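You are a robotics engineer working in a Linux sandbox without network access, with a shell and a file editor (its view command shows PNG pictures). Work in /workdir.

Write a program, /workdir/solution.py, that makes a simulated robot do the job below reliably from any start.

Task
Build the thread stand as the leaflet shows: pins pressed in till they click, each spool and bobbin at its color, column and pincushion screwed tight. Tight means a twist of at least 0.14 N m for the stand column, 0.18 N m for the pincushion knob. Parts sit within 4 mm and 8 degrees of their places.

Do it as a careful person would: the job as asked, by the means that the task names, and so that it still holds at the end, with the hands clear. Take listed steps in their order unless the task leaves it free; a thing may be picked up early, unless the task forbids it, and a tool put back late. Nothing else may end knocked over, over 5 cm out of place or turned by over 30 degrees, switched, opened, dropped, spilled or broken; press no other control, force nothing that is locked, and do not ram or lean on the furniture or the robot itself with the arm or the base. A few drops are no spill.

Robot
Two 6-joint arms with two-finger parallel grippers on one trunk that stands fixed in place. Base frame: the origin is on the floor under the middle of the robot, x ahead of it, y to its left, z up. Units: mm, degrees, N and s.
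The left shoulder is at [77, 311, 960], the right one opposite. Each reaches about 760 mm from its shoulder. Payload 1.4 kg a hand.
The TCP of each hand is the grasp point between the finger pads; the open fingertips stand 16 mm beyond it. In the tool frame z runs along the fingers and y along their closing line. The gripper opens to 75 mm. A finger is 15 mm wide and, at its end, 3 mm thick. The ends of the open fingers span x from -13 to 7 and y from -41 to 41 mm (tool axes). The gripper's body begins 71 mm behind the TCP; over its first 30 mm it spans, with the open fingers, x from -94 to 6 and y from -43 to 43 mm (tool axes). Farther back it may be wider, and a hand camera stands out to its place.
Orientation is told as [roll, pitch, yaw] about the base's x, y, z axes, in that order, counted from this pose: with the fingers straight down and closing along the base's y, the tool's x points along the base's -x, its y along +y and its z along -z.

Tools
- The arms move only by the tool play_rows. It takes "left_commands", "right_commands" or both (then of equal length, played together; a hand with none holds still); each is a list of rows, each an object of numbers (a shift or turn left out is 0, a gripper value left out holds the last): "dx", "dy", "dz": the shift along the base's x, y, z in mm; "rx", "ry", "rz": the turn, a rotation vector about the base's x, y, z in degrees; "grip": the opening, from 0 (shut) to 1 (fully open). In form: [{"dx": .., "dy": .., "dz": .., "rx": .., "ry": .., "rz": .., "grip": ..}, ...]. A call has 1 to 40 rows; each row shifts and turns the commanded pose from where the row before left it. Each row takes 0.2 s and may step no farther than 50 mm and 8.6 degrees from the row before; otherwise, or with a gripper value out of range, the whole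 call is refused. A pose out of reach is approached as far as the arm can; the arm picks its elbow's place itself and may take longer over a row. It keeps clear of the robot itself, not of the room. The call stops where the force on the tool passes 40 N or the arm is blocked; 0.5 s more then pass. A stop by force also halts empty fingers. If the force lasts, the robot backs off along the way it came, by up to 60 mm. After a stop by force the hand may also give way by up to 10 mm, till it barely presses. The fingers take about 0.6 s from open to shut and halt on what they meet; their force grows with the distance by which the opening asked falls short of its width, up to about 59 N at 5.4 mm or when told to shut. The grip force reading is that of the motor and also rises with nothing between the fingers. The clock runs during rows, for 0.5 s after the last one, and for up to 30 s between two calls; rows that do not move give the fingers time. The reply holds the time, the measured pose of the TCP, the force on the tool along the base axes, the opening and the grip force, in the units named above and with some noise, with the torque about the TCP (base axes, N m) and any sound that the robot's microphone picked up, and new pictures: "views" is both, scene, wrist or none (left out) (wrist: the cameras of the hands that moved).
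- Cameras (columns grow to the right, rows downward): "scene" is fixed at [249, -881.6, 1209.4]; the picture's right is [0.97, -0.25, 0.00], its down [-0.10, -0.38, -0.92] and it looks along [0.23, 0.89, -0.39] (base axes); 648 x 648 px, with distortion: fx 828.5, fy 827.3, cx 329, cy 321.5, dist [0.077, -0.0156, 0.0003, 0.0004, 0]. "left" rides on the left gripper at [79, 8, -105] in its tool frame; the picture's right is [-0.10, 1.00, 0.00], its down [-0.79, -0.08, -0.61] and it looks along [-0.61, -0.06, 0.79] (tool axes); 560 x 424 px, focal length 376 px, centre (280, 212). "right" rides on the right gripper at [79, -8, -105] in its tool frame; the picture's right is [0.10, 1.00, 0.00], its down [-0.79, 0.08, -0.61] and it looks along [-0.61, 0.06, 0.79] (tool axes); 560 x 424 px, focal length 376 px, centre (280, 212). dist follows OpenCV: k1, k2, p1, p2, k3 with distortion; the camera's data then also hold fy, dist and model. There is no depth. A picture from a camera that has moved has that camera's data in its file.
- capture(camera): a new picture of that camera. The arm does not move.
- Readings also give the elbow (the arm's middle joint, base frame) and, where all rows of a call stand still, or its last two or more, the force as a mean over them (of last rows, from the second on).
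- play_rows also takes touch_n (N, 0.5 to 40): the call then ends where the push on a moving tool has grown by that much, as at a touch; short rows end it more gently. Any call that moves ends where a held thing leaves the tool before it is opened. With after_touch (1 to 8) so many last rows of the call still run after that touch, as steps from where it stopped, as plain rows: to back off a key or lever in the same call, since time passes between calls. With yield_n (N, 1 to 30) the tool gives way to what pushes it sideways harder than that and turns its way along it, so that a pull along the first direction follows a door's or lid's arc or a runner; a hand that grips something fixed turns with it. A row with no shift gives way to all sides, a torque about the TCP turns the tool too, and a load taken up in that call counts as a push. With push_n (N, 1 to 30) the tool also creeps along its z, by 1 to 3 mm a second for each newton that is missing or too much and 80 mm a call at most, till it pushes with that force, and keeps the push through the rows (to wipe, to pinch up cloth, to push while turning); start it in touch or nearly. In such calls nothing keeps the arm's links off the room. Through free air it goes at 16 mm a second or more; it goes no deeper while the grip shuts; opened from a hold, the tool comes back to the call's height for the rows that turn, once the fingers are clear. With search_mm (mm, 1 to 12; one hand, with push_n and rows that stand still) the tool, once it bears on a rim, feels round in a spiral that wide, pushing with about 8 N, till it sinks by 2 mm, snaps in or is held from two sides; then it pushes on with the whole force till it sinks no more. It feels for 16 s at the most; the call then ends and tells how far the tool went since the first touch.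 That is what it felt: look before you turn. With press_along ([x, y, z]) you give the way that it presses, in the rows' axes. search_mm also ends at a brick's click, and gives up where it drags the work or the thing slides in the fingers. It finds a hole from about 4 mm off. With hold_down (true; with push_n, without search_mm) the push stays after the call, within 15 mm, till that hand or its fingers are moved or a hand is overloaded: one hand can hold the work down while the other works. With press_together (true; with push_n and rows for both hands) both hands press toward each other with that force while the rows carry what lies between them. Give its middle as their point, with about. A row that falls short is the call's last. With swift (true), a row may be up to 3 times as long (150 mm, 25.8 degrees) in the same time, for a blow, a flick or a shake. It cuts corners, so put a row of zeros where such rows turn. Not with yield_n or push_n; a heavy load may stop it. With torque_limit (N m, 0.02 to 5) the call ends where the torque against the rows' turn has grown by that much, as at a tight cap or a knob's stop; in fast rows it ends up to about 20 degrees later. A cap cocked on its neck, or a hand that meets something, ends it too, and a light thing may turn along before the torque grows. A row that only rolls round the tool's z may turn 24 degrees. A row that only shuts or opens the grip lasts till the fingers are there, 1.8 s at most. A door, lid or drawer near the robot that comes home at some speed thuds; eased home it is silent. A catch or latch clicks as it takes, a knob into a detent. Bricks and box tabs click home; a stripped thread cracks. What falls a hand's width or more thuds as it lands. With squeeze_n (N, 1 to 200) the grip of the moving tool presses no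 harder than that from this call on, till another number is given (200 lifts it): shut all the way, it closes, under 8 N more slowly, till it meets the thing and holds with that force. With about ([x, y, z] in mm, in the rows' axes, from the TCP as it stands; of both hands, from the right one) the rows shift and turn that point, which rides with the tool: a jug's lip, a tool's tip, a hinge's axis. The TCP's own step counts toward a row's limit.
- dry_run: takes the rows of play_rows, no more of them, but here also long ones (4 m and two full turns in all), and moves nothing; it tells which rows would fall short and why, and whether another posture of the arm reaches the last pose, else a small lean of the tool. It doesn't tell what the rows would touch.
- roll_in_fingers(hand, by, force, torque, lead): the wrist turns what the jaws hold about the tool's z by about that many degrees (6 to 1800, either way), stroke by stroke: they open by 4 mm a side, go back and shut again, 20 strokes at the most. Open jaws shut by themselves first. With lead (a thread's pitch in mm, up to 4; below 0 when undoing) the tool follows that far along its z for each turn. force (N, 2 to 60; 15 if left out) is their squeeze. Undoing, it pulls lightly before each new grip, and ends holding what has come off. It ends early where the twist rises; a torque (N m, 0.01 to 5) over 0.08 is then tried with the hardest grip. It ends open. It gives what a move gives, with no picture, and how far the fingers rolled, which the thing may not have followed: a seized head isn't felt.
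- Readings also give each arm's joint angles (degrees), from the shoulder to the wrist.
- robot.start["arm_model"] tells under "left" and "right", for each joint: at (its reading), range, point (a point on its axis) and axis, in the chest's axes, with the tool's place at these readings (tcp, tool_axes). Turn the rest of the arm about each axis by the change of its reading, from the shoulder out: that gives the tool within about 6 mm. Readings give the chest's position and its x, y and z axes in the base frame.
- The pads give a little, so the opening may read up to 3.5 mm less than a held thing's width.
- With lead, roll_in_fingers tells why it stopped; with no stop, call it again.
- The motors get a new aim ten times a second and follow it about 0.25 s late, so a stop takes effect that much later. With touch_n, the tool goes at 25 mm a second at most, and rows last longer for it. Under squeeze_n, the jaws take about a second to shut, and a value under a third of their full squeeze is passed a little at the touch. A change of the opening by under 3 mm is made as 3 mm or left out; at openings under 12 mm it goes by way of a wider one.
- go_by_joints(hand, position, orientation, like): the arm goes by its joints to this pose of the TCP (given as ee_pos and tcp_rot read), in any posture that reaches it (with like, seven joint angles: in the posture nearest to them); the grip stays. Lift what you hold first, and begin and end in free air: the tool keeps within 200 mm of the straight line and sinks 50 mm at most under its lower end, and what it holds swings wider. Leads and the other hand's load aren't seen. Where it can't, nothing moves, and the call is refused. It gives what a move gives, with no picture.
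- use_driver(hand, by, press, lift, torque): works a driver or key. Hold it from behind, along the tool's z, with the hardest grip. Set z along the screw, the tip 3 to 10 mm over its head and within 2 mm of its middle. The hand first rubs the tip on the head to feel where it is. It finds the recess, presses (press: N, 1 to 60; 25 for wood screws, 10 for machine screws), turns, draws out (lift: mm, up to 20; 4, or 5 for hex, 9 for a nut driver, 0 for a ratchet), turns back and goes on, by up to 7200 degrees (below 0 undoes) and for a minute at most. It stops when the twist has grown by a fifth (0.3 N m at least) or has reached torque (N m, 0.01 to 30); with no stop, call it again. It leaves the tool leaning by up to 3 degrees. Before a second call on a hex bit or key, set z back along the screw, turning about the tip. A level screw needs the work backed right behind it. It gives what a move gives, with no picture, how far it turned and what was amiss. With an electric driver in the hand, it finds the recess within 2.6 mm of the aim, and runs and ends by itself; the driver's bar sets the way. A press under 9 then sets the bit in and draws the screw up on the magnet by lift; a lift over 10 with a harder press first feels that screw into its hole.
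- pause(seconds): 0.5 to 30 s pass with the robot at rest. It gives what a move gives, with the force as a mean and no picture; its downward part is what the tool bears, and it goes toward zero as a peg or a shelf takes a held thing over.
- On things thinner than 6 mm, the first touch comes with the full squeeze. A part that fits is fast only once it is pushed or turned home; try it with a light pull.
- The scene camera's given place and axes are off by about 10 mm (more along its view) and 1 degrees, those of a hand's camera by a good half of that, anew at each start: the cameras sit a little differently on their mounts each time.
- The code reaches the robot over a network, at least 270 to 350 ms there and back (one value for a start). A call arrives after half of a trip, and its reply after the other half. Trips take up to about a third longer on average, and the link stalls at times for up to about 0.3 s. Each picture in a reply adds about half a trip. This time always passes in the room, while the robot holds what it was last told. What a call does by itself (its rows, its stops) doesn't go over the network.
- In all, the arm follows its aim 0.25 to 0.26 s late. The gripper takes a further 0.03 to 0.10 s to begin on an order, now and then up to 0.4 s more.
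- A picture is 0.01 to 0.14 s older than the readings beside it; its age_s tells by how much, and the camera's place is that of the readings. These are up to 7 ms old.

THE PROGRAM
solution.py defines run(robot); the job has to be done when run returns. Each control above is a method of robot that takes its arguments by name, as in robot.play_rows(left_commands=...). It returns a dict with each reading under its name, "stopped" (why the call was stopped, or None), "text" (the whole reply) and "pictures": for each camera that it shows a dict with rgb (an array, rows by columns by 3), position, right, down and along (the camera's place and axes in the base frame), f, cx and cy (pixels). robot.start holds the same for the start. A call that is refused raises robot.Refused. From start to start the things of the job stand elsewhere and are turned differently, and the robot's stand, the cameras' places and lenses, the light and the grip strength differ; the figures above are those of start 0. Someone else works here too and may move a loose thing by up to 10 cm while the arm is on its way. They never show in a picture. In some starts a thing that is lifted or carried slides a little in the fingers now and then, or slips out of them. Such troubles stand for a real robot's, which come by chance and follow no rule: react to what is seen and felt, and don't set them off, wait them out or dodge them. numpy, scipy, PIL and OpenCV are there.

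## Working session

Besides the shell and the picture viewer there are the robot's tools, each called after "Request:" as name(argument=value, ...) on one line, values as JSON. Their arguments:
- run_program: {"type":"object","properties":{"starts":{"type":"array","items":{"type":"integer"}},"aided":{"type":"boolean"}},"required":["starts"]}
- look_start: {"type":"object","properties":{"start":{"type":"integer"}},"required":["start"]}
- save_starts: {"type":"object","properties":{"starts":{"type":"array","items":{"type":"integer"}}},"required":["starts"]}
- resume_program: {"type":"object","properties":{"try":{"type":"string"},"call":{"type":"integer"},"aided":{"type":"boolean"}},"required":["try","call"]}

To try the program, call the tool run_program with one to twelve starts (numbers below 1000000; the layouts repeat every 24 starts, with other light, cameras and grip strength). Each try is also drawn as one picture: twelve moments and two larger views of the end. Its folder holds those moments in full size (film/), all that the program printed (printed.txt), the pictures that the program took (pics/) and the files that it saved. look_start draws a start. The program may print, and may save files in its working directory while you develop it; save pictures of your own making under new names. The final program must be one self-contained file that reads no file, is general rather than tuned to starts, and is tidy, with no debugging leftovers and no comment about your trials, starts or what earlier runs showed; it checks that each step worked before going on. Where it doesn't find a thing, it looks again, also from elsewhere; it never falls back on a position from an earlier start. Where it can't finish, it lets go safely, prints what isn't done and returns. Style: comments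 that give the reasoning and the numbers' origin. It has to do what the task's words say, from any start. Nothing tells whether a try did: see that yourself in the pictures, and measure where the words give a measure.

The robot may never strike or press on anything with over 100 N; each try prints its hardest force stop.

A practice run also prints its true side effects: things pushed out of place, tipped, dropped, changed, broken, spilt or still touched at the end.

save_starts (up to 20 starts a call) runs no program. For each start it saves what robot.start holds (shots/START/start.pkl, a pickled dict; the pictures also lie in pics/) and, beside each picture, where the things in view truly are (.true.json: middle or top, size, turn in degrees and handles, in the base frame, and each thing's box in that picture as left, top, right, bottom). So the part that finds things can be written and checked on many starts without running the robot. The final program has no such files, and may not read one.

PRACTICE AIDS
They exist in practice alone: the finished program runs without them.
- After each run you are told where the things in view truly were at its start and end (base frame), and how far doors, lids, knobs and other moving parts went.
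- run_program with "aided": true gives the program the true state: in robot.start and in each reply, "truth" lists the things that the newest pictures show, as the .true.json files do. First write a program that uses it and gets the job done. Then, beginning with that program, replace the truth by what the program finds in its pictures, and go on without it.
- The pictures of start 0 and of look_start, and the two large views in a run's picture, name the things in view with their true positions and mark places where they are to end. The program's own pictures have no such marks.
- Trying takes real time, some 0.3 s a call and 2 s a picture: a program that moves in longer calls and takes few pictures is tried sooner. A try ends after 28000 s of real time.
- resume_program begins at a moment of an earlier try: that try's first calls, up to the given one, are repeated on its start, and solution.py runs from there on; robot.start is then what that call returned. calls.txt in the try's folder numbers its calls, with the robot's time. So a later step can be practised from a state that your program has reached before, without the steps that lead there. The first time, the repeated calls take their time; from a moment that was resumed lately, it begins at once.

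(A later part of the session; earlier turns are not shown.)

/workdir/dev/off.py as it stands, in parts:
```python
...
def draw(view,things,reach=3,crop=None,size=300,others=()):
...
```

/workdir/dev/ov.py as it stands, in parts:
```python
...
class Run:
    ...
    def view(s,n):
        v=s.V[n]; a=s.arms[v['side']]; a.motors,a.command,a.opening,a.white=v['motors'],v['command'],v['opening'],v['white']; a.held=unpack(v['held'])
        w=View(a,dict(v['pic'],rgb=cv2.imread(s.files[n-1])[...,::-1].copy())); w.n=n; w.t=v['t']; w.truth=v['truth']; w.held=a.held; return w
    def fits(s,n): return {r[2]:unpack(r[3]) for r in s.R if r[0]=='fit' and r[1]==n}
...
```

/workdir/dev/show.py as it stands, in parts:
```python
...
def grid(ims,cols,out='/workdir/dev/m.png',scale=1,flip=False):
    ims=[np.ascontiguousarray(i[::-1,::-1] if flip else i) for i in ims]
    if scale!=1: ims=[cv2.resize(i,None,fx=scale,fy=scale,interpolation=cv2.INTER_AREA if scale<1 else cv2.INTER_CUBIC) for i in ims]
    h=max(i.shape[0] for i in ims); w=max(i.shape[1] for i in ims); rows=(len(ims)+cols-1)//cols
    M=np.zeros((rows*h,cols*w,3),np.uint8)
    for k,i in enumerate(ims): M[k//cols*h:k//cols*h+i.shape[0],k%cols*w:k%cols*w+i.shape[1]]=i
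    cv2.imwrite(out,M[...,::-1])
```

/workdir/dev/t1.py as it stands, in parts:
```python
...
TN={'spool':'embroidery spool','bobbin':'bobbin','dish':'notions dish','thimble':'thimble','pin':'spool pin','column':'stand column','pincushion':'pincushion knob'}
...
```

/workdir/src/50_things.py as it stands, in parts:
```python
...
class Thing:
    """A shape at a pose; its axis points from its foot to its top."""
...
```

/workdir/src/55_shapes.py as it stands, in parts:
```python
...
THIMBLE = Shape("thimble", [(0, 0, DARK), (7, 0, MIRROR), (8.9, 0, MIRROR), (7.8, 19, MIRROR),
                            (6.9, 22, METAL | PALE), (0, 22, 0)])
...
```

```bash
cd /workdir/dev && cat ov.py && python t9.py '03[0-3]*' thimble a
```

```text
"""ov.py run 'ids' [cols size crop_mm]: logged views with the fits that were made in them"""
from off import *
def records(d):
    f=open(f'/workdir/runs/{d}/rec.pkl','rb'); o=[]
    while True:
        try: o.append(pickle.load(f))
        except EOFError: return o
ALLSHAPES={s.name:s for s in [STUD,PEG,COLUMN,PIN,THIMBLE,DISH,CUSHION,*SPOOLS.values(),*BOBBINS.values()]}
def unpack(k):
    if k is None: return None
    t=Thing(BaseShape([Thing(ALLSHAPES[n],p,np.eye(3)) for n,p in k[3]]) if k[0]=='base' else ALLSHAPES[k[0]],k[1],k[2]); t.support,t.evidence=k[4:]; return t
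class Run:
    def __init__(s,d):
        s.d=glob.glob(f'/workdir/runs/{d}')[0].split('/')[-1]; s.R=records(s.d); s.files=sorted(glob.glob(f'/workdir/runs/{s.d}/pics/*.png'),key=lambda f:int(f.split('/')[-1].split('_')[0]))[3:]
        s.V={r[1]:r[2] for r in s.R if r[0]=='view'}
        class Rb: start=pickle.load(open('/workdir/shots/0/start.pkl','rb'))
        s.arms={h:Arm(Rb,h) for h in('left','right')}
        for v in s.V.values(): s.arms[v['side']].errors=v['errors']
    def view(s,n):
        v=s.V[n]; a=s.arms[v['side']]; a.motors,a.command,a.opening,a.white=v['motors'],v['command'],v['opening'],v['white']; a.held=unpack(v['held'])
        w=View(a,dict(v['pic'],rgb=cv2.imread(s.files[n-1])[...,::-1].copy())); w.n=n; w.t=v['t']; w.truth=v['truth']; w.held=a.held; return w
    def fits(s,n): return {r[2]:unpack(r[3]) for r in s.R if r[0]=='fit' and r[1]==n}
    def table(s,call=None):
        S=[r[2] for r in s.R if r[0]=='state' and (call is None or r[1]<=call)][-1]; tb=Table.__new__(Table); tb.__dict__.update(pickle.load(open(f'/workdir/runs/{s.d}/maps.pkl','rb')))
        tb.inland=room_in(tb.top); tb.base,tb.loose=unpack(S['base']),[unpack(k) for k in S['loose']]; return tb
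    def pic(s,n,size=400,crop=None):
        if n not in s.V: return cv2.resize(cv2.imread(s.files[n-1])[::-1,::-1,::-1],(size,size*424//560),interpolation=cv2.INTER_AREA)
        w=s.view(n); F=s.fits(n); T=list(F.values()); main=[t for k,t in F.items() if k!='base']
        c=(main[0].p if main else w.tool[0],crop) if crop else None
        if crop and 'held' in F: c=(F['held'].at(5),crop)
        im=draw(w,T,crop=c,size=size,others=main)[::-1,::-1].copy()
        if not crop: im=cv2.resize(im,(size,size*424//560),interpolation=cv2.INTER_AREA)
        cv2.putText(im,f"{s.d[:3]}/{s.d.split('start')[1]} p{n} t{w.t:.0f}",(4,16),0,.5,(255,0,255),1); return im
if __name__=='__main__':
    A=sys.argv[1:]+[None]*3; r=Run(A[0]); grid([r.pic(n,int(A[3] or 400),A[4] and float(A[4])) for n in eval(A[1])],int(A[2] or 4))
032_start1 126 False [ 0.9 -0.6 -1.4] tilt [ 0.5 -0.1] 1 s0.55 lean 17
032_start1 127 False [ 0.8 -0.1 -1.5] tilt [1.6 0.4] 2 s0.52 lean 16
032_start1 128 False [ 0.2 -0.3 -1.3] tilt [ 0.5 -0.5] 1 s0.53 lean 17
032_start1 129 False [ 0.2 -0.4 -1. ] tilt [ 0.2 -0.1] 1 s0.50 lean 17
032_start1 130 False [ 1.1  0.2 -0.4] tilt [-1.1  0.8] 4 s0.54 lean 19
032_start1 131 True [ 4.6  0.7 -3.2] tilt [-1.1  0.9] 4 s0.00 lean 19
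032_start1 140 False [ 1.6 -0.2 -1.6] tilt [-0.6  0.3] 1 s0.53 lean 19
032_start1 141 False [ 0.2 -0.4 -1.3] tilt [0.6 1.3] 3 s0.48 lean 17
032_start1 142 False [ 0.8  0.2 -0.7] tilt [ 0.3 -0.9] 2 s0.53 lean 18
032_start1 143 False [ 1.2  0.  -1.5] tilt [ 0.  -0.6] 2 s0.48 lean 18
032_start1 144 False [ 0.9  0.4 -1.1] tilt [-0.7 -1.5] 1 s0.46 lean 19
032_start1 145 True [-1.6 -0.5  1. ] tilt [-0.8 -1.2] 1 s0.00 lean 19
032_start1 146 True [-2.   0.1  0.6] tilt [-0.8  0.8] 1 s0.43 lean 19
032_start14 178 False [3.1 0.2 0. ] tilt [-0.4 -0.3] 1 s0.78 lean 54
032_start14 179 False [ 2.7 -0.2 -0.4] tilt [ 0.3 -0.8] 1 s0.78 lean 54
032_start14 180 False [ 2.6 -0.6  0.4] tilt [-0.3 -0. ] 1 s0.82 lean 54
032_start14 181 False [ 2.2 -0.2  0.6] tilt [-0.6 -0.3] 1 s0.75 lean 55
032_start14 182 False [ 2.6  0.3 -0.2] tilt [-0.6 -0.3] 1 s0.77 lean 55
032_start14 183 False [ 3.1  0.6 -0.1] tilt [-0.2  0.4] 1 s0.67 lean 54
032_start21 167 False [ 0.8  0.3 -1.6] tilt [0.8 0.3] 2 s0.56 lean 23
032_start21 168 False [ 0.8  0.5 -1.4] tilt [0.6 0.6] 2 s0.52 lean 23
032_start21 169 False [ 0.9  0.2 -2.2] tilt [0.7 0.2] 2 s0.56 lean 23
032_start21 170 False [ 0.6 -0.3 -1.9] tilt [0.6 0.2] 2 s0.57 lean 23
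032_start21 171 False [ 1.7  0.7 -2.1] tilt [2.  0.6] 10 s0.47 lean 22
032_start8 159 False [ 0.6  1.1 -2.5] tilt [0.5 0.4] 3 s0.73 lean 11
032_start8 160 False [-1.1  0.4 -0.9] tilt [-0.3  1. ] 2 s0.68 lean 11
032_start8 161 False [-0.7  1.3 -1.3] tilt [-0.5  1.6] 2 s0.75 lean 12
032_start8 162 False [-0.3  0.5 -0.3] tilt [-0.8  1.1] 2 s0.63 lean 12
032_start8 163 False [-0.4  0.8 -0.4] tilt [-0.9  1.2] 2 s0.63 lean 12
032_start8 164 False [-0.7  0.6 -1.1] tilt [0.  0.6] 1 s0.77 lean 11
033_start26 264 False [-1.1 -0.3 -0.7] tilt [1.  1.1] 3 s0.72 lean 5
033_start26 265 True [-1.9 -0.3  0.7] tilt [ 0.2 -1.9] 3 s0.00 lean 6
033_start26 266 True [-1.9  0.   0.3] tilt [0.3 0. ] 2 s0.67 lean 6
033_start26 270 True [-2.4 -0.2 -0.1] tilt [0.8 2. ] 3 s0.62 lean 5
033_start26 271 True [-3.   0.1  0.9] tilt [ 0.9 -1.4] 3 s0.00 lean 5
033_start36 259 thimble SLID [-2.  -0.1 -3.7] 0 deg s0.51
033_start36 260 False [-3.6 -0.4  2.5] tilt [7.5 0.1] 8 s0.49 lean 23
033_start36 261 False [-3.6 -0.7  2.1] tilt [7.2 1. ] 8 s0.47 lean 23
033_start36 262 True [-0.6  0.3  0.8] tilt [8.  0.9] 9 s0.00 lean 22
033_start36 263 True [-1.2 -0.3 -1. ] tilt [-10.6  -2.7] 10 s0.47 lean 41
033_start36 264 True [-1.4 -0.2 -0.4] tilt [-11.4  -1.6] 11 s0.48 lean 42
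033_start36 265 True [-1.2  0.2 -0.3] tilt [-10.7  -2. ] 10 s0.52 lean 41
033_start36 266 True [-1.2 -0.1 -1.2] tilt [-15.6  -7.3] 17 s0.58 lean 46
033_start39 298 False [ 3.3 -0.1 -2.2] tilt [1.1 1.9] 3 s0.59 lean 23
033_start39 299 True [-0.9  0.2  0.6] tilt [3.1 2.9] 4 s0.00 lean 21
033_start39 300 True [-0.9  0.5  0.3] tilt [1.8 2.5] 3 s0.41 lean 22
033_start39 301 True [-1.4 -0.2 -0.5] tilt [1.7 2.1] 3 s0.46 lean 22
033_start39 302 True [-1.8  0.1  0. ] tilt [2.3 2.6] 4 s0.44 lean 22
033_start39 303 True [-2.  -0.1 -0.5] tilt [2.1 2.7] 3 s0.48 lean 22
033_start39 304 True [-1.5 -0.2 -0.8] tilt [1.3 1.6] 3 s0.46 lean 23
033_start39 344 False [ 1.1  0.4 -0. ] tilt [2.7 0.3] 4 s0.55 lean 33
033_start39 345 True [-2.7  0.2  0.7] tilt [2.  5.9] 7 s0.00 lean 34
033_start39 346 True [-2.8  0.4  1.6] tilt [-1.4 12. ] 12 s0.51 lean 38
033_start39 347 True [-2.4  0.3  0.6] tilt [-2.1 10.9] 11 s0.48 lean 39
033_start39 348 True [-3.1  0.1  0.2] tilt [-2.6  9. ] 9 s0.39 lean 39
033_start39 349 True [-3.5 -0.1 -0.1] tilt [-2.8  8.7] 8 s0.48 lean 39
033_start39 350 True [-3.6 -0.1 -0.3] tilt [-1.1  9.1] 9 s0.39 lean 37
('thimble', False) 32 new [ 0.7  0.1 -0.8 -1. ] [1.6 0.5 1.1 1.4] old [ 1.2  0.2 -1.2 -1.1] [1.6 0.5 1.1 2.5]
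('thimble', True) 24 new [-1.7  0.   0.  -0.2] [1.5 0.3 0.9 0.9] old [-1.4 -0.1 -0.1 -1.5] [1.5 0.8 0.7 4.3]
```

```bash
cd /workdir/dev && cat > t10.py <<'E'
from ov import *
from t1 import TN
ims=[]
for d,n in eval(sys.argv[1]):
    r=Run(d); w=r.view(n); F=r.fits(n); b=F['base']; h=F['held']; T=w.truth
    tb=[x for x in T if 'base' in x['name']][0]; t=[x for x in T if x['name']=='thimble'][0]
    true=b.p+np.array(t['centre'])-[*tb['centre'][:2],761.5]
    print(d,n,t)
    ims.append(draw(w,[],crop=(h.p,22),size=400)[::-1,::-1].copy())
    ims.append(draw(w,[h],crop=(h.p,22),size=400)[::-1,::-1].copy())
    ims.append(draw(w,[Thing(THIMBLE,true,h.R)],crop=(h.p,22),size=400)[::-1,::-1].copy())
grid(ims,3)
E
python t10.py "[('033_start26',264),('033_start39',298),('032_start21',168)]"
```

```text
033_start26 264 {'name': 'thimble', 'centre': [312.0, 91.0, 822.0], 'size': [18.0, 18.0, 22.0], 'yaw': 144.0, 'tilt': 3, 'foot_top_z': [811.0, 834.0]}
033_start39 298 {'name': 'thimble', 'centre': [411.0, -20.0, 821.0], 'size': [18.0, 18.0, 22.0], 'yaw': -4.0, 'tilt': 3, 'foot_top_z': [810.0, 833.0]}
032_start21 168 {'name': 'thimble', 'centre': [343.0, -40.0, 805.0], 'size': [18.0, 18.0, 22.0], 'yaw': -71.0, 'tilt': 2, 'foot_top_z': [794.0, 817.0]}
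```

View /workdir/dev/m.png

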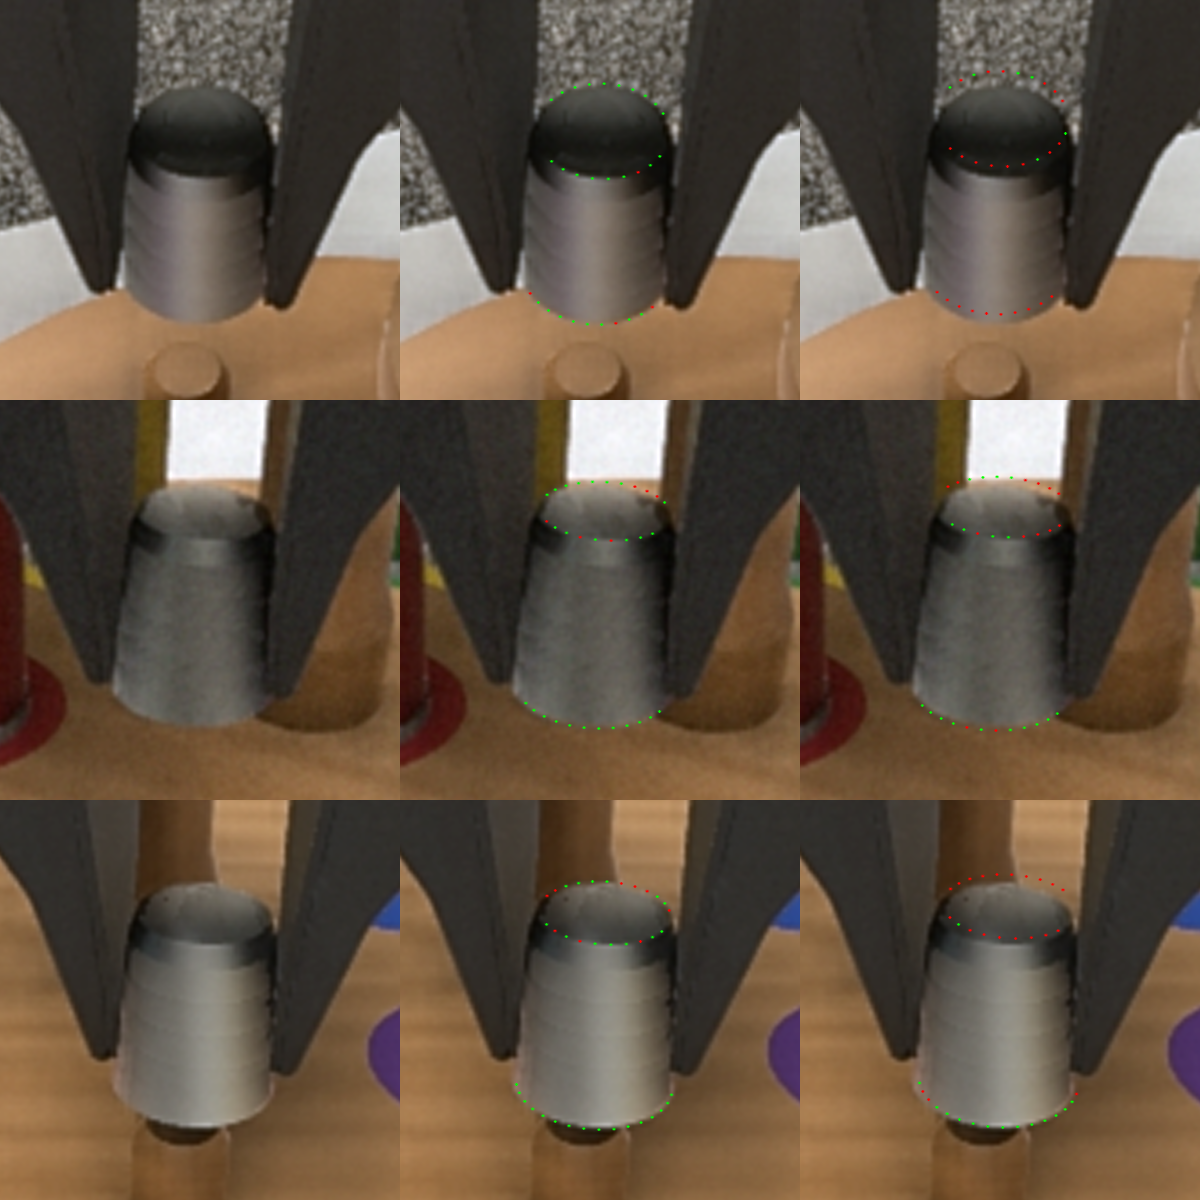

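```bash
cd /workdir && cat src/80_look.py src/70_table.py; cat dev/y2.py
```

```text
# ---------------------------------------------------------------------------
# Looking
# ---------------------------------------------------------------------------

# Poses of the left hand (x, y, z, azimuth, tilt), mirrored for the right one. They pass well
# over the tallest loose part, and together they see that half of the table from all sides.
HOME = (270, 440, 975, 0, 0)
OVERVIEWS = [(280, 400, 980, -30, 15), (400, 400, 920, 60, 15), (400, 300, 980, 60, 15),
             (340, 300, 980, 30, 15), (460, 200, 920, -30, 15), (280, 200, 980, 30, 15),
             (280, 100, 980, 30, 15), (230, 100, 980, 0, 15)]
# The order of the search: what is easily told comes first and is not mistaken for the rest.
PARTS = [DISH, COLUMN, CUSHION, *SPOOLS.values(), *BOBBINS.values(), *[PIN] * len(COLOURS), THIMBLE]


def posture(arm, x, y, z, azimuth, tilt):
    return arm.joints_for(np.array([x, y * arm.sign, z], float),
                          tool_rotation(azimuth * arm.sign * DEG, tilt * DEG), spare=4 * DEG)


class Eyes:
    """Moves the hands' cameras about and keeps the table's model true."""

    def __init__(self, robot):
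        self.arms = [Arm(robot, side) for side in ("left", "right")]
        self.table = self.planner = None
        self.base_lost = False

    # -- Getting about. One arm works at a time, and the other waits at home.

    def travel(self, arm, goal, **options):
        if goal is None:
            raise Trouble(f"the {arm.side} arm does not reach that far")
        way = self.planner.way(arm, goal, arm.held) if self.planner else [arm.q, goal]
        arm.follow(paced(way, 170 if arm.held else 250), **options)

    def park(self, arm):
        if abs(arm.q - posture(arm, *HOME)).max() > 6 * DEG:
            self.travel(arm, posture(arm, *HOME))

    def go(self, arm, goal):
        """Bring an arm to a posture and return what it sees from there."""
        for other in self.arms:
            if other is not arm:
                self.park(other)
        self.travel(arm, goal, views="wrist")
        return arm.view()

    def nearest_arm(self, place):
        return min(self.arms, key=lambda arm: apart(arm.root, place))

    def look_at(self, arm, target, count, nearest=170):
        views = []
        for _ in range(count):
            views.append(self.go(arm, self.planner.viewpoint(arm, target, views, nearest)))
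        return views

    def overview(self, arm):
        goals = [posture(arm, *pose) for pose in OVERVIEWS]
        return [self.go(arm, goal) for goal in goals
                if goal is not None and (not self.planner or self.planner.leeway(arm, goal, arm.opening) > 22)]

    # -- The first survey

    def survey(self):
        """Calibrate the arms on the base, then map the table and the parts on it."""
        calibration, views = Calibration(self.arms), []
        self.table = self.planner = None
        for arm in self.arms:
            self.park(arm)
        for arm in self.arms:
            arm.grip(FULL_OPENING)
            seen = self.overview(arm)
            calibration.add_fingers(seen)
            views += seen
        calibration.solve()
        for view in views:
            view.place()
            calibration.add(view)
        for arm in self.arms * 3:
            if sum(view.arm is arm for view, *_ in calibration.sightings) < 6 or len(views) < 28:
                calibration.solve()
                views += self.circle_base(arm, calibration, views)
        # A sound fit leaves less than the noise that was allowed for.
        if len(calibration.sightings) < 10 or calibration.solve() > 2.5:
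            raise Trouble("the arms could not be calibrated on the base")
        for view in views:
            view.place()
        self.table = Table(calibration.base, views)
        self.planner = Planner(self.arms, self.table)
        self.list_parts(views)
        # The pins are too thin to be sure of from afar, and the hands are to work between them.
        pins = [thing.p for thing in self.table.loose if thing.shape is PIN]
        if pins:
            rack = np.median(pins, axis=0)
            self.list_parts(views + self.look_at(self.nearest_arm(rack), rack, 3, 270))

    def list_parts(self, views):
        self.table.loose = []
        for shape in dict.fromkeys(PARTS):
            count = PARTS.count(shape)
            self.table.loose += self.table.candidates(shape, views, count + 5, undisturbed=True)[:count]

    def circle_base(self, arm, calibration, views):
        """Six looks at the base in postures as unlike as can be, which tells the joints' errors apart."""
        rough = calibration.base or next(filter(None, map(spot_base, views)), None)
        if rough is None:
            raise Trouble("the base is nowhere to be seen")
        target, options = at_height(rough.p, BASE_TOP), []
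        for distances in aims(arm, target, range(260, 460, 30), range(-45, 46, 15), (0, 15, 30, 45),
                              (-45, -20, 0, 20, 45)):
            options += [(q, eye) for q, eye in distances if min(arm.pose_at(q)[0][2], eye[2] - 10) > 905][:1]
        used = [view.motors for view in views if view.arm is arm and norm(view.eye - target) < 470] + [arm.q]
        goals, seen = [], []
        for _ in range(min(6, len(options))):
            goals.append(max(options, key=lambda option: min(norm(option[0] - q) for q in used + goals)
                             / norm(option[1] - target))[0])
        while goals:
            seen.append(self.go(arm, goals.pop(int(np.argmin([norm(q - arm.q) for q in goals])))))
            calibration.add(seen[-1])
        return seen

    # -- Keeping track of the base and the parts

    def sight_base(self, view):
        """The base's pose as this very picture shows it, which the table's model then follows."""
        base, others = self.table.base, list(self.table.loose)
        if view.arm.held:
            others.append(view.arm.held.carried(*view.tool))
        others = [thing for thing in others if apart(thing.p, base.p) < 200]

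        def fitted(guess):
            return fit(guess, [view], (4, 4, 1.5), (0.4, 0.4, 5), (6, 4, 3, 2), others=others)

        seen = fitted(search(base, [view], (7, 7), others=others))
        if seen.support < 0.55:
            # It has been turned or moved.
            tried = [search(Thing(base.shape, rough.p, rot_z(yaw * DEG)), [view], (22, 22), others=others)
                     for rough in filter(None, (base, spot_base(view))) for yaw in range(0, 360, 8)]
            seen = max([seen, *map(fitted, sorted(tried, key=lambda thing: -thing.evidence)[:4])], key=merit)
        # Where it was expected, a small piece of it will do.
        self.base_lost = seen.support < 0.38 or seen.evidence < (20 if apart(seen.p, base.p) < 8 else 40)
        if self.base_lost:
            raise Trouble("the base is not where it was")
        self.table.base = Thing(base.shape, at_height(seen.p, base.p[2]), rot_z(math.atan2(*seen.R[1::-1, 0])))
        return seen

    def find_base(self):
        for arm, nearest in itertools.product(sorted(self.arms, key=lambda arm: not arm.held), (280, 380)):
            try:
                return self.sight_base(self.look_at(arm, at_height(self.table.base.p, BASE_TOP), 1, nearest)[0])
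            except Trouble:
                continue
        raise Trouble("the base was lost from sight")

    def refit(self, thing, views):
        """A resting part after new looks at it; its support tells whether it is still there."""
        others = [other for other in self.table.things() if apart(other.p, thing.p) < 200
                  and (other.shape is not thing.shape or apart(other.p, thing.p) > 4)]
        start = search(thing, views, (6, 6), others=others)
        return fit(thing, views, (3, 3, 1), (0.7, 0.7, 4), others=others, start=start)

    def inspect(self, guess):
        """Look at a supposed part from two sides. Returns it, or None, and the pictures."""
        table, shape = self.table, guess.shape
        if guess not in table.loose:
            table.loose.append(guess)
        views = self.look_at(self.nearest_arm(guess.p), guess.p, 2)
        table.loose.remove(guess)
        for index, neighbour in enumerate(table.loose):
            if apart(neighbour.p, guess.p) < 120 and (seen := self.refit(neighbour, views)).support > 0.55:
                table.loose[index] = seen if seen.evidence > 25 else neighbour
        thing = table.recognise(shape, {tilt for tilts, *_ in SIGNS[shape] for tilt in tilts}, guess.p, views)
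        if thing is None or thing.support < 0.45 or thing.evidence < 25 or not table.plausible(thing):
            return None, views
        # A part that nearly stands or lies flat on the ground does so exactly.
        tilt = angle(thing.axis, UP)
        flat = min(np.array(FLAT_TILTS.get(shape, (0, 90, 180))) * DEG, key=lambda flat: abs(flat - tilt))
        if (off := abs(tilt - flat)) < 12 * DEG:
            flat = 0.0 if shape.reversible and flat > 100 * DEG else flat
            rests = [resting(shape, thing.p, ground, flat, math.atan2(*thing.axis[1::-1]))
                     for ground in table.grounds(thing.p, shape, flat)]
            rest = min(rests, key=lambda rest: abs(rest.p[2] - thing.p[2]))
            seen = self.refit(rest, views)
            if abs(rest.p[2] - thing.p[2]) < 6 and (off < 6 * DEG or seen.support > 0.85 * thing.support):
                thing = seen
        table.loose.append(thing)
        return thing, views

    def find(self, shape):
        """A loose part of a shape and close pictures of it. If it is not where it was, the
        search goes round that place and then over the whole table."""
        known = sorted((thing for thing in self.table.loose if thing.shape is shape),
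                       key=lambda thing: apart(thing.p, self.table.base.p))

        def guesses():
            yield from known
            for place in [thing.p for thing in known[:1]] + [self.table.base.p]:
                yield from self.table.candidates(shape, self.look_at(self.nearest_arm(place), place, 4, 270))[:2]
            views = [view for arm in self.arms for view in self.overview(arm)]
            yield from self.table.candidates(shape, views, 10)[:5]

        for guess in guesses():
            thing, views = self.inspect(guess)
            if thing:
                return thing, views
        raise Trouble(f"the {shape.name} is nowhere to be seen")


# ---------------------------------------------------------------------------
# The table and what is on it. Pictures laid onto a level agree on a material
# only where it truly is at that height; shapes are then tried at such spots.
# ---------------------------------------------------------------------------

MAP_X, MAP_Y = np.meshgrid(*(corner + CELL * np.arange(size) for corner, size in zip(MAP_CORNER, MAP_SIZE)))
# The pins stand in a rack, with their feet 4 mm over its board.
RACK_FLOOR, RACK_TOP = 762.0, 778.0
# The tilts (degrees) at which the tapered parts rest on level ground.
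FLAT_TILTS = {THIMBLE: (0, 94, 180), CUSHION: (0, 65, 87, 107)}
# For each shape: the tilts that it can rest at, its tell-tale material, and the
# levels at which that shows. A bobbin may also lean on a board's edge.
SIGNS = {DISH: [((0, 180), TEAL, (761,))],
         CUSHION: [(FLAT_TILTS[CUSHION], PINK, (765, 778, 791))],
         COLUMN: [((0,), WOOD, (800, 825, 845)), ((90,), WOOD, (758, 770))],
         PIN: [((0,), WARM_SPOT, (800, 810, 820, 830)), ((90,), WARM_SPOT, (753,)),
               ((90,), WARM_SPOT, (761,))],
         THIMBLE: [((0, 180), GREY_SPOT, (779,)), (FLAT_TILTS[THIMBLE], GREY_SPOT, (759, 767))]}
SIGNS.update({SPOOLS[name]: [((0, 90), colour, (764, 772))] for name, colour in COLOURS.items()})
SIGNS.update({BOBBINS[name]: [((0, 35, 90), colour, (760,))] for name, colour in COLOURS.items()})


def votes(views, material, levels):
    """For each cell of the map, the share of the pictures that show a material; near ones count more."""
    hits, seen = 0.0, 0.25 * len(levels)
    for view in views:
        weight = np.minimum(1, 350 / np.sqrt((MAP_X - view.eye[0]) ** 2 + (MAP_Y - view.eye[1]) ** 2
                                             + (TABLE - view.eye[2]) ** 2)) ** 3
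        for z in levels:
            labels = from_above(view, z)
            hits += weight * (labels & material > 0) * (labels & HIDDEN == 0)
            seen += weight * (labels & HIDDEN == 0)
    return (hits / seen).astype(np.float32)


def cell_of(points):
    """Row and column on the map."""
    cells = np.clip((points[..., :2] - MAP_CORNER) / CELL + 0.5, 0, np.array(MAP_SIZE) - 1).astype(int)
    return cells[..., 1], cells[..., 0]


def cells_from(p):
    return np.hypot(MAP_X - p[0], MAP_Y - p[1])


def opened(mask, cells):
    """A mask without what is narrower than so many cells."""
    return cv2.morphologyEx(mask.astype(np.uint8), cv2.MORPH_OPEN, np.ones((cells, cells), np.uint8))


def rectangles(mask, least_area):
    """A mask of the rectangles round the larger blobs of another."""
    filled = np.zeros(mask.shape, np.uint8)
    for outline in cv2.findContours(mask, cv2.RETR_EXTERNAL, cv2.CHAIN_APPROX_NONE)[0]:
        if cv2.contourArea(outline) * CELL ** 2 > least_area:
            cv2.fillConvexPoly(filled, np.round(cv2.boxPoints(cv2.minAreaRect(outline))).astype(np.int32), 1)
    return filled > 0


def room_in(mask):
    """How far (mm) each cell is from the nearest one outside a mask."""
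    return CELL * cv2.distanceTransform(mask.astype(np.uint8), cv2.DIST_L2, 5).clip(0, 1000)


def resting(shape, place, ground, tilt=0.0, bearing=0.0):
    return Thing(shape, at_height(place, ground + shape.rest_height(tilt)), rot_z(bearing) @ rot_y(tilt))


def merit(thing):
    """Edges found speak for a fit, and those that should be there but are not against it."""
    return thing.evidence - 0.3 * thing.in_sight


class Table:
    """The ground, the base with what has been fitted to it, and the parts that lie loose."""

    def __init__(self, base, views):
        fixed = [Thing(STUD, at_height(UP, (BASE.height + STUD.height) / 2), np.eye(3)),
                 Thing(PEG, at_height(SITES["peg"], (BASE.height + PEG.height) / 2), np.eye(3))]
        self.base, self.loose, self.rack = Thing(BaseShape(fixed), base.p, base.R), [], []
        off_base = cells_from(base.p) > BASE.radius + 9
        # A board is about 245 by 185 mm.
        wood = (votes(views, BOARD, (BOARD_TOP,)) > 0.55) & off_base
        boards = rectangles(opened(wood, 4), 15000)
        self.level = np.where(boards, BOARD_TOP, TABLE)
        self.relief = cv2.dilate(self.level, np.ones((3, 3), np.uint8))
        # The top is the hull of the pale area round the base and the boards. Its front edge is
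        # where that area mostly ends before the base, since the floor may be pale in places.
        pale = opened(votes(views, PALE, (TABLE,)) > 0.8, 9)
        blobs = cv2.connectedComponents(pale | (room_in(off_base & ~boards) < 12).astype(np.uint8))[1]
        area = (blobs == blobs[cell_of(base.p)]).astype(np.uint8)
        front = np.median(MAP_X[0, area[abs(MAP_Y[:, 0] - base.p[1]) < 200].argmax(1)])
        self.top = (cv2.fillConvexPoly(area, cv2.convexHull(cv2.findNonZero(area)), 1) > 0) & (MAP_X > front)
        self.inland = room_in(self.top)
        # Bare ground shows neither the boards' little pegs nor anything else.
        self.bare = np.where(boards, wood, pale > 0) & self.top
        # The leaflet's easel stands behind all this and leans back.
        self.easel = max(base.p[0] + BASE.radius + 8, MAP_X[boards].max(initial=0) + 25)

    def take(self, thing):
        """A part leaves the table. The column leaves a little peg behind, and the pins their rack,
        which is 28 mm wide and ends 17 mm beyond them."""
        self.loose = [other for other in self.loose if other is not thing]
        if thing.shape is COLUMN and thing.axis[2] > 0.9:
            self.relief[cells_from(thing.p) < 7] = BOARD_TOP + 12
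        if thing.shape is PIN and abs(thing.axis[2]) > 0.9:
            for other in [site for site in self.rack if 30 < apart(site, thing.p) < 160]:
                (x, y, _), (dx, dy, _) = (thing.p + other) / 2, unit(at_height(thing.p - other, 0))
                along, across = (MAP_X - x) * dx + (MAP_Y - y) * dy, (MAP_X - x) * dy - (MAP_Y - y) * dx
                self.relief[(abs(along) < apart(thing.p, other) / 2 + 17) & (abs(across) < 14)] = RACK_TOP
            self.rack.append(thing.p)

    def fitted(self):
        return [part.carried(self.base.p, self.base.R) for part in self.base.shape.parts]

    def things(self):
        return [self.base] + self.fitted() + self.loose

    # -- Room for the hand

    def on_base(self, points):
        return ((points[:, :2] - self.base.p[:2]) ** 2).sum(1) < (BASE.radius + 3) ** 2

    def ground_under(self, points):
        return np.where(self.on_base(points), BASE_TOP + DISC_RISE, self.relief[cell_of(points)])

    def headroom(self, points):
        """How far points are over the ground, and off the easel and the robot's own stand."""
        x, _, z = points.T
        # The stand's slab reaches to x = 160 and z = 890; the arms refuse to come much nearer to the shoulders.
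        return min((z - self.ground_under(points)).min(), (self.easel + 0.45 * (z - TABLE) - x).min() + 25,
                   np.maximum(x - 190, z - 920).min(), np.maximum(x - 155, z - 1035).min())

    def elbow_room(self, p, R, opening, things, enough=12.0):
        """How far the hand is from some things, or `enough` if it is at least that."""
        if not things:
            return enough
        middles = hand_distance((np.array([thing.p for thing in things]) - p) @ R, opening)
        near = [thing.surface() for thing, gap in zip(things, middles) if gap < thing.shape.size + enough]
        return min(enough, hand_distance((np.vstack(near) - p) @ R, opening).min()) if near else enough

    # -- Finding things

    def grounds(self, place, shape=None, tilt=0.0):
        """The heights that a thing may rest on near a place. A pin stands only in its rack."""
        if shape is PIN and math.sin(tilt) < 0.1:
            return [RACK_FLOOR]
        ring = place + 15 * np.array([heading(a) for a in np.arange(8) * 45 * DEG])
        return np.unique(np.where(self.on_base(ring), BASE_TOP, self.level[cell_of(ring)])).tolist()

    def spots(self, size, material, levels, views, count):
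        """Where the pictures agree on a blob of a material, known things aside.

        Blobs count by their flatter curvature, so that edges do not; those far from the boards count less.
        """
        share = votes(views, material, levels)
        for thing in self.things():
            for z in levels:
                share[thing.distance(np.dstack([MAP_X, MAP_Y, np.full(MAP_X.shape, z)])) < 4] = 0
        spread = max(0.6 * size, 3) / CELL
        share = cv2.GaussianBlur(share, (0, 0), spread)
        xx, yy, xy = (cv2.Sobel(share, -1, *order) / 4 for order in ((2, 0), (0, 2), (1, 1)))
        score = -spread ** 2 * ((xx + yy) / 2 + np.hypot((xx - yy) / 2, xy)) * self.top
        score /= 1 + (room_in(self.level == TABLE) / 150) ** 2
        spots = []
        while len(spots) < count and score.max() > 0.008:
            cell = np.unravel_index(score.argmax(), score.shape)
            spots.append(np.array([MAP_X[cell], MAP_Y[cell], np.mean(levels)]))
            score[cells_from(spots[-1]) < max(size, 10) + 6] = 0
        return spots

    def hides(self, p, eye):
        """Whether a known thing stands between a point and an eye."""
        return any(thing.covers(p[None], eye)[0] and thing.distance(p) > 3 for thing in self.things())

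    def plausible(self, thing, others=()):
        """Whether a thing is on the table, and not where a known thing is."""
        return self.inland[cell_of(thing.p)] > 9 and all(other.distance(thing.p) > 0.6 * thing.shape.radius + 2
                                                         for other in [*self.things(), *others])

    def recognise(self, shape, tilts, spot, views):
        """The pose of a shape near a spot that best explains the nearest pictures of it."""
        views = [view for view in views
                 if not view.labels_at(view.project(spot)) & HIDDEN and not self.hides(spot, view.eye)]
        views = sorted(views, key=lambda view: norm(view.eye - spot))[:6]
        if not views:
            return None
        others = [thing for thing in self.things() if apart(thing.p, spot) < 200]
        guesses = []
        for tilt in np.array(sorted(tilts)) * DEG:
            upright = math.sin(tilt) < 0.1
            # A long part has to be tried in finer steps.
            bearings = np.arange(0, 1 if upright else 180 if shape.reversible and tilt > 80 * DEG else 360,
                                 6 if shape in (PIN, COLUMN) else 22.5) * DEG
            span = 8 + (shape.radius if upright else shape.size) * 0.5
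            tried = [search(resting(shape, spot, ground, tilt, bearing), views[:4], (span, span), others=others)
                     for ground in self.grounds(spot, shape, tilt) for bearing in bearings]
            guesses += sorted(tried, key=lambda thing: -thing.evidence)[:3]
        fits = [fit(guess, views, (4, 4, 2), (8, 8, 12), (5, 4, 3, 2), others=others) for guess in guesses]
        return max(fits, key=merit)

    def candidates(self, shape, views, count=5, undisturbed=False):
        """Where the pictures may show a shape that is not known yet, the likeliest first."""
        fits = [self.recognise(shape, tilts, spot, views)
                for tilts, material, levels in SIGNS[shape][:1 if undisturbed and shape in (PIN, COLUMN) else None]
                for spot in self.spots(shape.size if tilts == (90,) else shape.radius, material, levels, views, count)]
        found = []
        for thing in sorted(filter(None, fits), key=merit, reverse=True):
            if thing.support > 0.3 and self.plausible(thing, found):
                found.append(thing)
        return found
@dev
def run(robot):
    b=resumed(robot,'029_start3',46); b.build([STEPS[0],STEPS[1][:2],STEPS[2],STEPS[7],STEPS[-3],STEPS[-2],STEPS[-1]])
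```

```bash
cd /workdir && cat src/75_plan.py
```

```text
# ---------------------------------------------------------------------------
# Planning: how to hold a part, where to set it down between, and how to get there
# ---------------------------------------------------------------------------

# For each shape: the heights over its foot at which it can be gripped, with its widths there;
# how far from the TCP toward the fingers' ends that may be; and how much it may lean when
# it is set down (degrees; less than half of what would tip it over).
GRIPS = {COLUMN: ({88: 24.8, 62: 20.6}, (0, 8), 0), PIN: ({61: 5.0, 45: 5.0}, (0,), 0),
         THIMBLE: ({13: 17.0}, (5, 10, 12), 15), DISH: ({10.5: 4.0}, (11,), 0),
         CUSHION: ({26: 43.0}, (3, 9), 8), STUD: ({8: 7.8}, (10, 12), 0)}
GRIPS.update({shape: ({34: 27.0, 25: 27.0}, (0, 7), 13) for shape in SPOOLS.values()})
GRIPS.update({shape: ({7.5: 20.0}, (10, 12), 25) for shape in BOBBINS.values()})
# Open fingers leave this much on each side of a part.
GAP = 7.0
# With the TCP this high, the fingers pass over a spool or the pincushion that has been moved unseen.
OVERHEAD = 835.0


class Grasp:
    """The hand's pose in a part's frame. It leans by `lean`, camera side down."""

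    def __init__(self, shape, lean, height, depth, side=0.0):
        widths = GRIPS[shape][0]
        self.lean, self.width = lean, widths.get(height, 0.0)
        self.opening = self.width + 2 * GAP
        # The fingers widen toward their backs, which have to clear the dish's wall, or the rack behind the thimble.
        self.pad = np.array([-3.0 if shape in (DISH, THIMBLE) else 0.0, 0.0, depth])
        self.R = tool_rotation(0, lean)
        self.p = np.array([0.0, side, height - shape.height / 2]) - self.R @ self.pad
        self.cost = 0.04 * depth + 0.3 * (height != max(widths))

    def hand(self, thing, rise=0.0):
        return thing.p + thing.R @ self.p + rise * UP, thing.R @ self.R

    def part(self, shape):
        """The part in the tool frame."""
        return Thing(shape, -self.p @ self.R, self.R.T)

    def as_seen(self, held):
        """This grasp as it has turned out, from the part's pose in the tool frame."""
        grasp = copy.copy(self)
        grasp.p, grasp.R = -held.p @ held.R, held.R.T
        return grasp


@functools.lru_cache(None)
def grasps_of(shape):
    """All grasps that leave the part itself free. The dish is too wide, so its wall is taken."""
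    def depths(lean):
        # A lying pin is so low that only the fingers' lowest corners reach past its middle.
        if shape is PIN and abs(math.sin(lean)) > 0.65:
            return [FINGER_APEX[2] - (PIN.radius - 6 * abs(math.cos(lean))) / abs(math.sin(lean))]
        return GRIPS[shape][1]

    grasps = [Grasp(shape, lean, *rest) for lean in np.arange(-174, 181, 6) * DEG
              for rest in itertools.product(GRIPS[shape][0], depths(lean), (-37.0, 37.0) if shape is DISH else (0.0,))]
    return [grasp for grasp in grasps if hand_distance((shape.surface - grasp.p) @ grasp.R, grasp.opening).min() > 1]


class Hold:
    """An arm that grips a thing; the thing's frame is spun about its axis to face the hand.
    The hand comes from, and leaves to, `rise` mm straight above."""

    def __init__(self, arm, grasp, thing, rise, cost):
        self.arm, self.grasp, self.thing, self.rise, self.cost = arm, grasp, thing, rise, cost


class Seat:
    """A part's place on the base: the site, the height of its foot there, and the height
    at which that foot meets the hole or spike that takes it."""

    def __init__(self, shape, site, foot, entry):
        self.shape, self.site, self.foot, self.entry = shape, site, foot, entry

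    def part(self):
        """The seated part in the base's frame."""
        middle = self.foot + self.shape.height / 2 - (BASE_TOP - BASE.height / 2)
        return Thing(self.shape, at_height(self.site, middle), np.eye(3))

    def on(self, base):
        return self.part().carried(base.p, base.R)


def strain(q):
    """Grows as joints near the ends of their ranges, where no room is left to correct.
    A nearly stretched elbow runs out of reach long before that."""
    slack = np.minimum(q - JOINT_LOW, JOINT_HIGH - q)
    return (1.5 * (np.maximum(1 - slack / (12 * DEG), 0) ** 2).sum() + 0.15 * q[4] ** 2 + 0.08 * q[5] ** 2
            + 2.5 * max(1 - (q[2] - JOINT_LOW[2]) / (30 * DEG), 0) ** 2)


def aims(arm, target, distances, azimuths, tilts, rolls):
    """For each way to turn the hand (degrees), its (joint angles, eye) that see a target from these distances."""
    outward = math.atan2(*(target - arm.root)[1::-1])
    # The fingers leave the picture free between 8 and 31 degrees from the tool's z.
    ray = np.array([-math.sin(21 * DEG), 0, math.cos(21 * DEG)])
    for azimuth, tilt, roll in itertools.product(azimuths, tilts, rolls):
        R = tool_rotation(outward + azimuth * DEG, tilt * DEG, roll * DEG)
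        eyes = [target - R @ ray * distance for distance in distances]
        yield [(q, eye) for eye in eyes if (q := arm.joints_for(eye - R @ arm.lens()[0], R)) is not None]


class Planner:
    def __init__(self, arms, table):
        self.arms, self.table = arms, table

    # -- Holds

    def cost(self, arm, grasp, thing, rise, obstacles):
        """What speaks against a hand's way down to a thing, or None if it cannot be done."""
        p, R = grasp.hand(thing)
        # Fingers may come very near the ground, since touching it does no harm. The body may not.
        corners = p + hand_corners(grasp.opening) @ R.T
        low = min(self.table.headroom(corners[:40]), self.table.headroom(corners[40:]) - 4)
        if low < (-1.5 if thing.shape is PIN else 0):
            return None
        down = arm.joints_for(p, R)
        up = None if down is None else arm.joints_for(p + rise * UP, R)
        if up is None:
            return None
        room = 12.0
        for height in np.linspace(0, rise, int(rise / 25) + 2):
            room = min(room, self.table.elbow_room(p + height * UP, R, grasp.opening, obstacles))
            if room < 3:
                return None
        # A finger that comes down 3 mm off should not land on the rack or on a board's edge either.
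        astray = (corners[:24, None] + [(3, 0, 0), (-3, 0, 0), (0, 3, 0), (0, -3, 0)]).reshape(-1, 3)
        return (max(strain(down), strain(up)) + 4 * (1 - room / 12) ** 2 + 0.6 * max(0, 1 - low / 3)
                + 1.5 * (self.table.headroom(astray) < -2)
                + self.blindness(arm, p + 0.5 * rise * UP, R, thing.p, obstacles))

    def blindness(self, arm, p, R, target, obstacles):
        """Grows with the share of a target's surroundings that other things hide from the camera."""
        points = target + np.array([(0, 0, 0), (0, 0, 18), (9, 0, 9), (-9, 0, 9), (0, 9, 9), (0, -9, 9)])
        eye, hidden = p + R @ arm.lens()[0], np.zeros(6, bool)
        for thing in obstacles:
            if 30 < apart(thing.p, target) < 170 and thing.shape is not PIN:
                hidden |= thing.covers(points, eye)
        return 3 * hidden.mean()

    def obstacles(self, thing):
        return [other for other in self.table.fitted() + self.table.loose
                if apart(other.p, thing.p) < 330 and (other.shape is not thing.shape or norm(other.p - thing.p) > 1)]

    def hold(self, arm, grasp, thing, rise=None, leans=(0.0,)):
        """The best way for an arm to hold a thing by a grasp, or None.

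        With leans, the thing rests on its rim instead, to be set down so.
        """
        obstacles, best = self.obstacles(thing), None
        tilt = angle(thing.axis, UP)
        outward = math.atan2(*(thing.p - arm.root)[1::-1])
        bearing = math.atan2(*thing.axis[1::-1]) if math.sin(tilt) > 0.02 else outward
        frames, spins = [rot_z(bearing) @ rot_y(tilt)], np.arange(-180, 180, 12) * DEG
        if thing.shape.reversible and tilt > 45 * DEG:
            frames.append(frames[0] @ rot_x(math.pi))
        if math.sin(tilt) > 0.85:
            # The fingers close about level on a lying part.
            spins = spins[abs(np.sin(spins)) < 0.42]
        top = thing.p[2] + thing.shape.rest_height(math.pi - tilt)
        for frame, lean, spin in itertools.product(frames, leans, spins):
            R = frame @ rot_z(spin) @ rot_y(lean)
            if R[2] @ grasp.R[:, 2] > -0.25:
                continue
            spun = Thing(thing.shape, thing.p, R)
            spun.p[2] += thing.shape.rest_height(angle(spun.axis, UP)) - thing.shape.rest_height(tilt)
            # The fingers' ends are 16 mm beyond the TCP, and start 12 mm over the thing.
            height = rise or max(28, top + 28 - grasp.hand(spun)[0][2])
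            cost = self.cost(arm, grasp, spun, height, obstacles)
            if cost is not None and (best is None or cost + 3 * abs(lean) < best.cost):
                best = Hold(arm, grasp, spun, height, cost + 3 * abs(lean))
        return best

    def seated(self, arm, grasp, seat):
        """A hold of a part at its seat. The camera best sees both with a lean near 20 degrees;
        beyond 36 it looks too flatly along the base."""
        if not -13 * DEG < grasp.lean < 70 * DEG:
            return None
        hold = self.hold(arm, grasp, seat.on(self.table.base), rise=seat.entry - seat.foot + 25)
        if hold:
            # The picture ends 8 degrees from the tool's z, so a long part's foot may leave it.
            x, _, z = grasp.part(seat.shape).at(0) - arm.lens()[0]
            hold.cost += max(15 - math.atan2(-x, z) / DEG, 0) ** 2 / 9
            hold.cost += ((grasp.lean / DEG - 20) / 22) ** 2 + (max(grasp.lean / DEG - 36, 0) / 8) ** 2
        return hold

    # -- Routes

    def free_places(self, arm, thing, count):
        """Places on bare, level ground that an arm reaches with ease, well off other things."""
        room = np.minimum(room_in(self.table.bare & (self.table.relief == self.table.level)), self.table.inland - 25)
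        for other in self.table.things():
            if other is not thing:
                room = np.minimum(room, cells_from(other.p) - (other.shape.size if other.axis[2] < 0.9
                                                               else other.shape.radius) - 12)
        need = thing.shape.size + 4
        score = np.minimum(room - need, 25) - 0.25 * abs(cells_from(arm.root) - 375) - 0.02 * cells_from(thing.p)
        score[room < need] = -np.inf
        places = []
        while len(places) < count and score.max() > -np.inf:
            cell = np.unravel_index(score.argmax(), score.shape)
            places.append(np.array([MAP_X[cell], MAP_Y[cell], self.table.level[cell]]))
            score[cells_from(places[-1]) < 90] = -np.inf
        return places

    def route(self, thing, seats):
        """The first move on the best way of a thing to one of some seats: (pick, put, seat).

        If no one grasp serves both ends, the thing is set down between, upright or lying
        another way round, and the seat is None.
        """
        # One move more is worth this much, where 1 is a slight drawback. A pin is hard to pick up once it lies.
        shape, detour = thing.shape, 12 if thing.shape is PIN else 3
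        leans = tuple(np.unique(np.array([-1, 0, 1]) * GRIPS[shape][2] * DEG))
        pick = functools.lru_cache(None)(self.hold)
        put = functools.lru_cache(None)(functools.partial(self.hold, leans=leans))
        seated = functools.lru_cache(None)(self.seated)

        def moves(start, finish, end):
            """The cheapest move from a start to an end, in a list that is empty if there is none."""
            found = [(first.cost + last.cost + grasp.cost, first, last, end)
                     for arm in self.arms if apart(start.p, arm.root) < 720 for grasp in grasps_of(shape)
                     if (first := pick(arm, grasp, start)) and (last := finish(arm, grasp, end))]
            return sorted(found, key=lambda move: move[0])[:1]

        places = [place for arm in self.arms for place in self.free_places(arm, thing, 3)]
        places.sort(key=lambda place: apart(place, thing.p))
        upright = [resting(shape, place, place[2]) for place in places if shape is not PIN]
        tilt = {THIMBLE: 94, CUSHION: 65}.get(shape, 90) * DEG
        lying = [resting(shape, place, place[2], tilt, bearing * DEG) for place in places[:3] if shape is not DISH
                 for bearing in range(0, 180 if shape.reversible else 360, 30)]

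        @functools.lru_cache(None)
        def best(start, detours):
            """(cost, pick, put, seat) of the cheapest way found with so many detours at most."""
            # The hardest seat comes first, since each part that is fitted is in the way of the next.
            ways = sorted((move for seat in seats for move in moves(start, seated, seat)), key=lambda way: -way[0])[:1]
            for rest in (upright + lying) * (detours > 0):
                if ways and ways[0][0] < (detour + 1.5) * (1 if rest.axis[2] > 0.9 and len(ways) == 1 else 2):
                    break
                for cost, first, last, _ in moves(start, put, rest) if rest is not start else ():
                    if onward := best(rest, detours - 1):
                        ways = sorted(ways + [(cost + detour + onward[0], first, last, None)], key=lambda way: way[0])
            return ways[0] if ways else None

        way = best(thing, 1) or best(thing, 2)
        if way is None:
            raise Trouble(f"there is no way to bring the {shape.name} to its place")
        return way[1:]

    def stroke(self, arm, thing):
        """The hold that begins an arm's longest clockwise turn of an upright thing, and that angle."""
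        obstacles, best = self.obstacles(thing), (-np.inf, None, 0.0)
        outward = math.atan2(*(thing.p - arm.root)[1::-1])
        step = 6 * DEG
        for grasp in grasps_of(thing.shape):
            if not 5 * DEG < grasp.lean < 50 * DEG or grasp.width < 24:
                continue
            run = []
            for spin in outward + np.arange(-20, 21) * step:
                spun = Thing(thing.shape, thing.p, rot_z(spin))
                cost = self.cost(arm, grasp, spun, 12, obstacles)
                run = [] if cost is None or cost > 2.2 else run + [cost]
                # A steep hand turns the part with its roll joint, which keeps the axis steadiest.
                sweep = min(len(run) - 1, 22) * step
                worth = sweep - 0.8 * grasp.lean - 0.3 * grasp.cost - 0.2 * np.mean(run[-23:] or [0])
                if sweep > 0 and worth > best[0] and self.cost(arm, grasp, spun, 45, obstacles) is not None:
                    best = (worth, Hold(arm, grasp, spun, 45, -worth), sweep)
        return best[1:]

    def nearer_base(self):
        """The handiest place to which the base can slide straight over bare table."""
        table, base = self.table, self.table.base
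        room = room_in(table.relief == TABLE)
        for thing in table.loose:
            room = np.minimum(room, cells_from(thing.p) - thing.shape.size)
        # Both arms work best at about 430 mm; a part 30 mm off the rim leaves room for fingers.
        cost = (sum(np.maximum(cells_from(arm.root) - 430, 0) ** 2 for arm in self.arms) / 2) ** 0.5
        cost += 0.1 * cells_from(base.p) + np.maximum(BASE.radius + 30 - room, 0)
        cost[(table.inland < BASE.radius + 25) | (room < BASE.radius + 5)] = np.inf
        for index in np.argsort(cost, axis=None)[:4000:3]:
            place = np.array([MAP_X.flat[index], MAP_Y.flat[index], base.p[2]])
            way = np.linspace(base.p, place, 30)
            if cost.flat[index] < np.inf and room[cell_of(way)].min() > min(BASE.radius + 4, room[cell_of(base.p)] - 1):
                return place
        return base.p

    # -- Ways through the air

    def leeway(self, arm, q, opening, held=None):
        """How far the hand and what it holds are from everything, up to 25 mm."""
        p, R = arm.pose_at(q)
        things = self.table.fitted() + self.table.loose
        room = min(self.table.headroom(p + hand_corners(round(opening)) @ R.T),
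                   self.table.elbow_room(p, R, opening, things, 25))
        if held is not None:
            held = held.carried(p, R)
            points = held.surface()[::3]
            room = min([room, self.table.headroom(points)]
                       + [thing.distance(points).min() for thing in things
                          if norm(thing.p - held.p) < thing.shape.size + held.shape.size + 25])
        return room

    def way(self, arm, goal, held=None):
        """A line of joint angles to a goal, raised at the shoulder as far as it takes to pass over things."""
        start, best = arm.q, (-np.inf, None)
        ends = [(arm.pose_at(q)[0], self.leeway(arm, q, arm.opening, held)) for q in (start, goal)]
        for lifts in sorted(itertools.product((0, 3, 7, 12, 20, 30), repeat=2), key=sum):
            corners = np.array([start, start, goal, goal])
            corners[1:3, 1] = np.maximum(corners[1:3, 1] - np.array(lifts) * DEG, JOINT_LOW[1])
            # A curve like the one that the lagging arm makes of these corners.
            s = np.linspace(0, 1, int(abs(np.diff(corners, axis=0)).max(1).sum() / (2 * DEG)) + 4)[:, None]
            curve = np.hstack([(1 - s) ** 3, 3 * s * (1 - s) ** 2, 3 * s * s * (1 - s), s ** 3]) @ corners
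            slack = np.inf
            for q in curve[1:-1]:
                # Near its ends the way is as tight and as low as they are.
                here = arm.pose_at(q)[0]
                need = min([22] + [room - 2 + 0.2 * norm(here - p) for p, room in ends])
                floor = min([OVERHEAD] + [p[2] - 3 + 0.3 * apart(here, p) for p, _ in ends])
                slack = min(slack, self.leeway(arm, q, arm.opening, held) - need, max(here[2] - floor, -1))
                if slack < best[0]:
                    break
            if slack >= 0:
                return curve
            if slack > best[0]:
                best = (slack, curve)
        if best[0] < -12:
            raise Trouble(f"the {arm.side} arm finds no free way")
        return best[1]

    def viewpoint(self, arm, target, earlier=(), nearest=170):
        """Joint angles for a near, free look at a target, from another side than earlier views."""
        def cost(option):
            q, eye = option
            sides = [angle(eye - target, view.eye - target) for view in earlier]
            return (norm(eye - target) / 60 + strain(q) + 0.4 * norm(q - arm.q)
                    + 4 * max(0, 1 - min(sides, default=1) / (45 * DEG))
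                    + 2 * self.blindness(arm, *arm.pose_at(q), target, self.table.things()))

        def free(option):
            q = option[0]
            return arm.pose_at(q)[0][2] > OVERHEAD and self.leeway(arm, q, arm.opening, arm.held) > 22

        options = [next(filter(free, distances), None)
                   for distances in aims(arm, target, nearest + np.array([0, 20, 40, 70, 120, 190, 270]),
                                         range(-75, 76, 15), (-12, 0, 15, 30, 45), (0,))]
        if not any(options):
            raise Trouble(f"the {arm.side} arm cannot look there")
        return min(filter(None, options), key=cost)[0]
```

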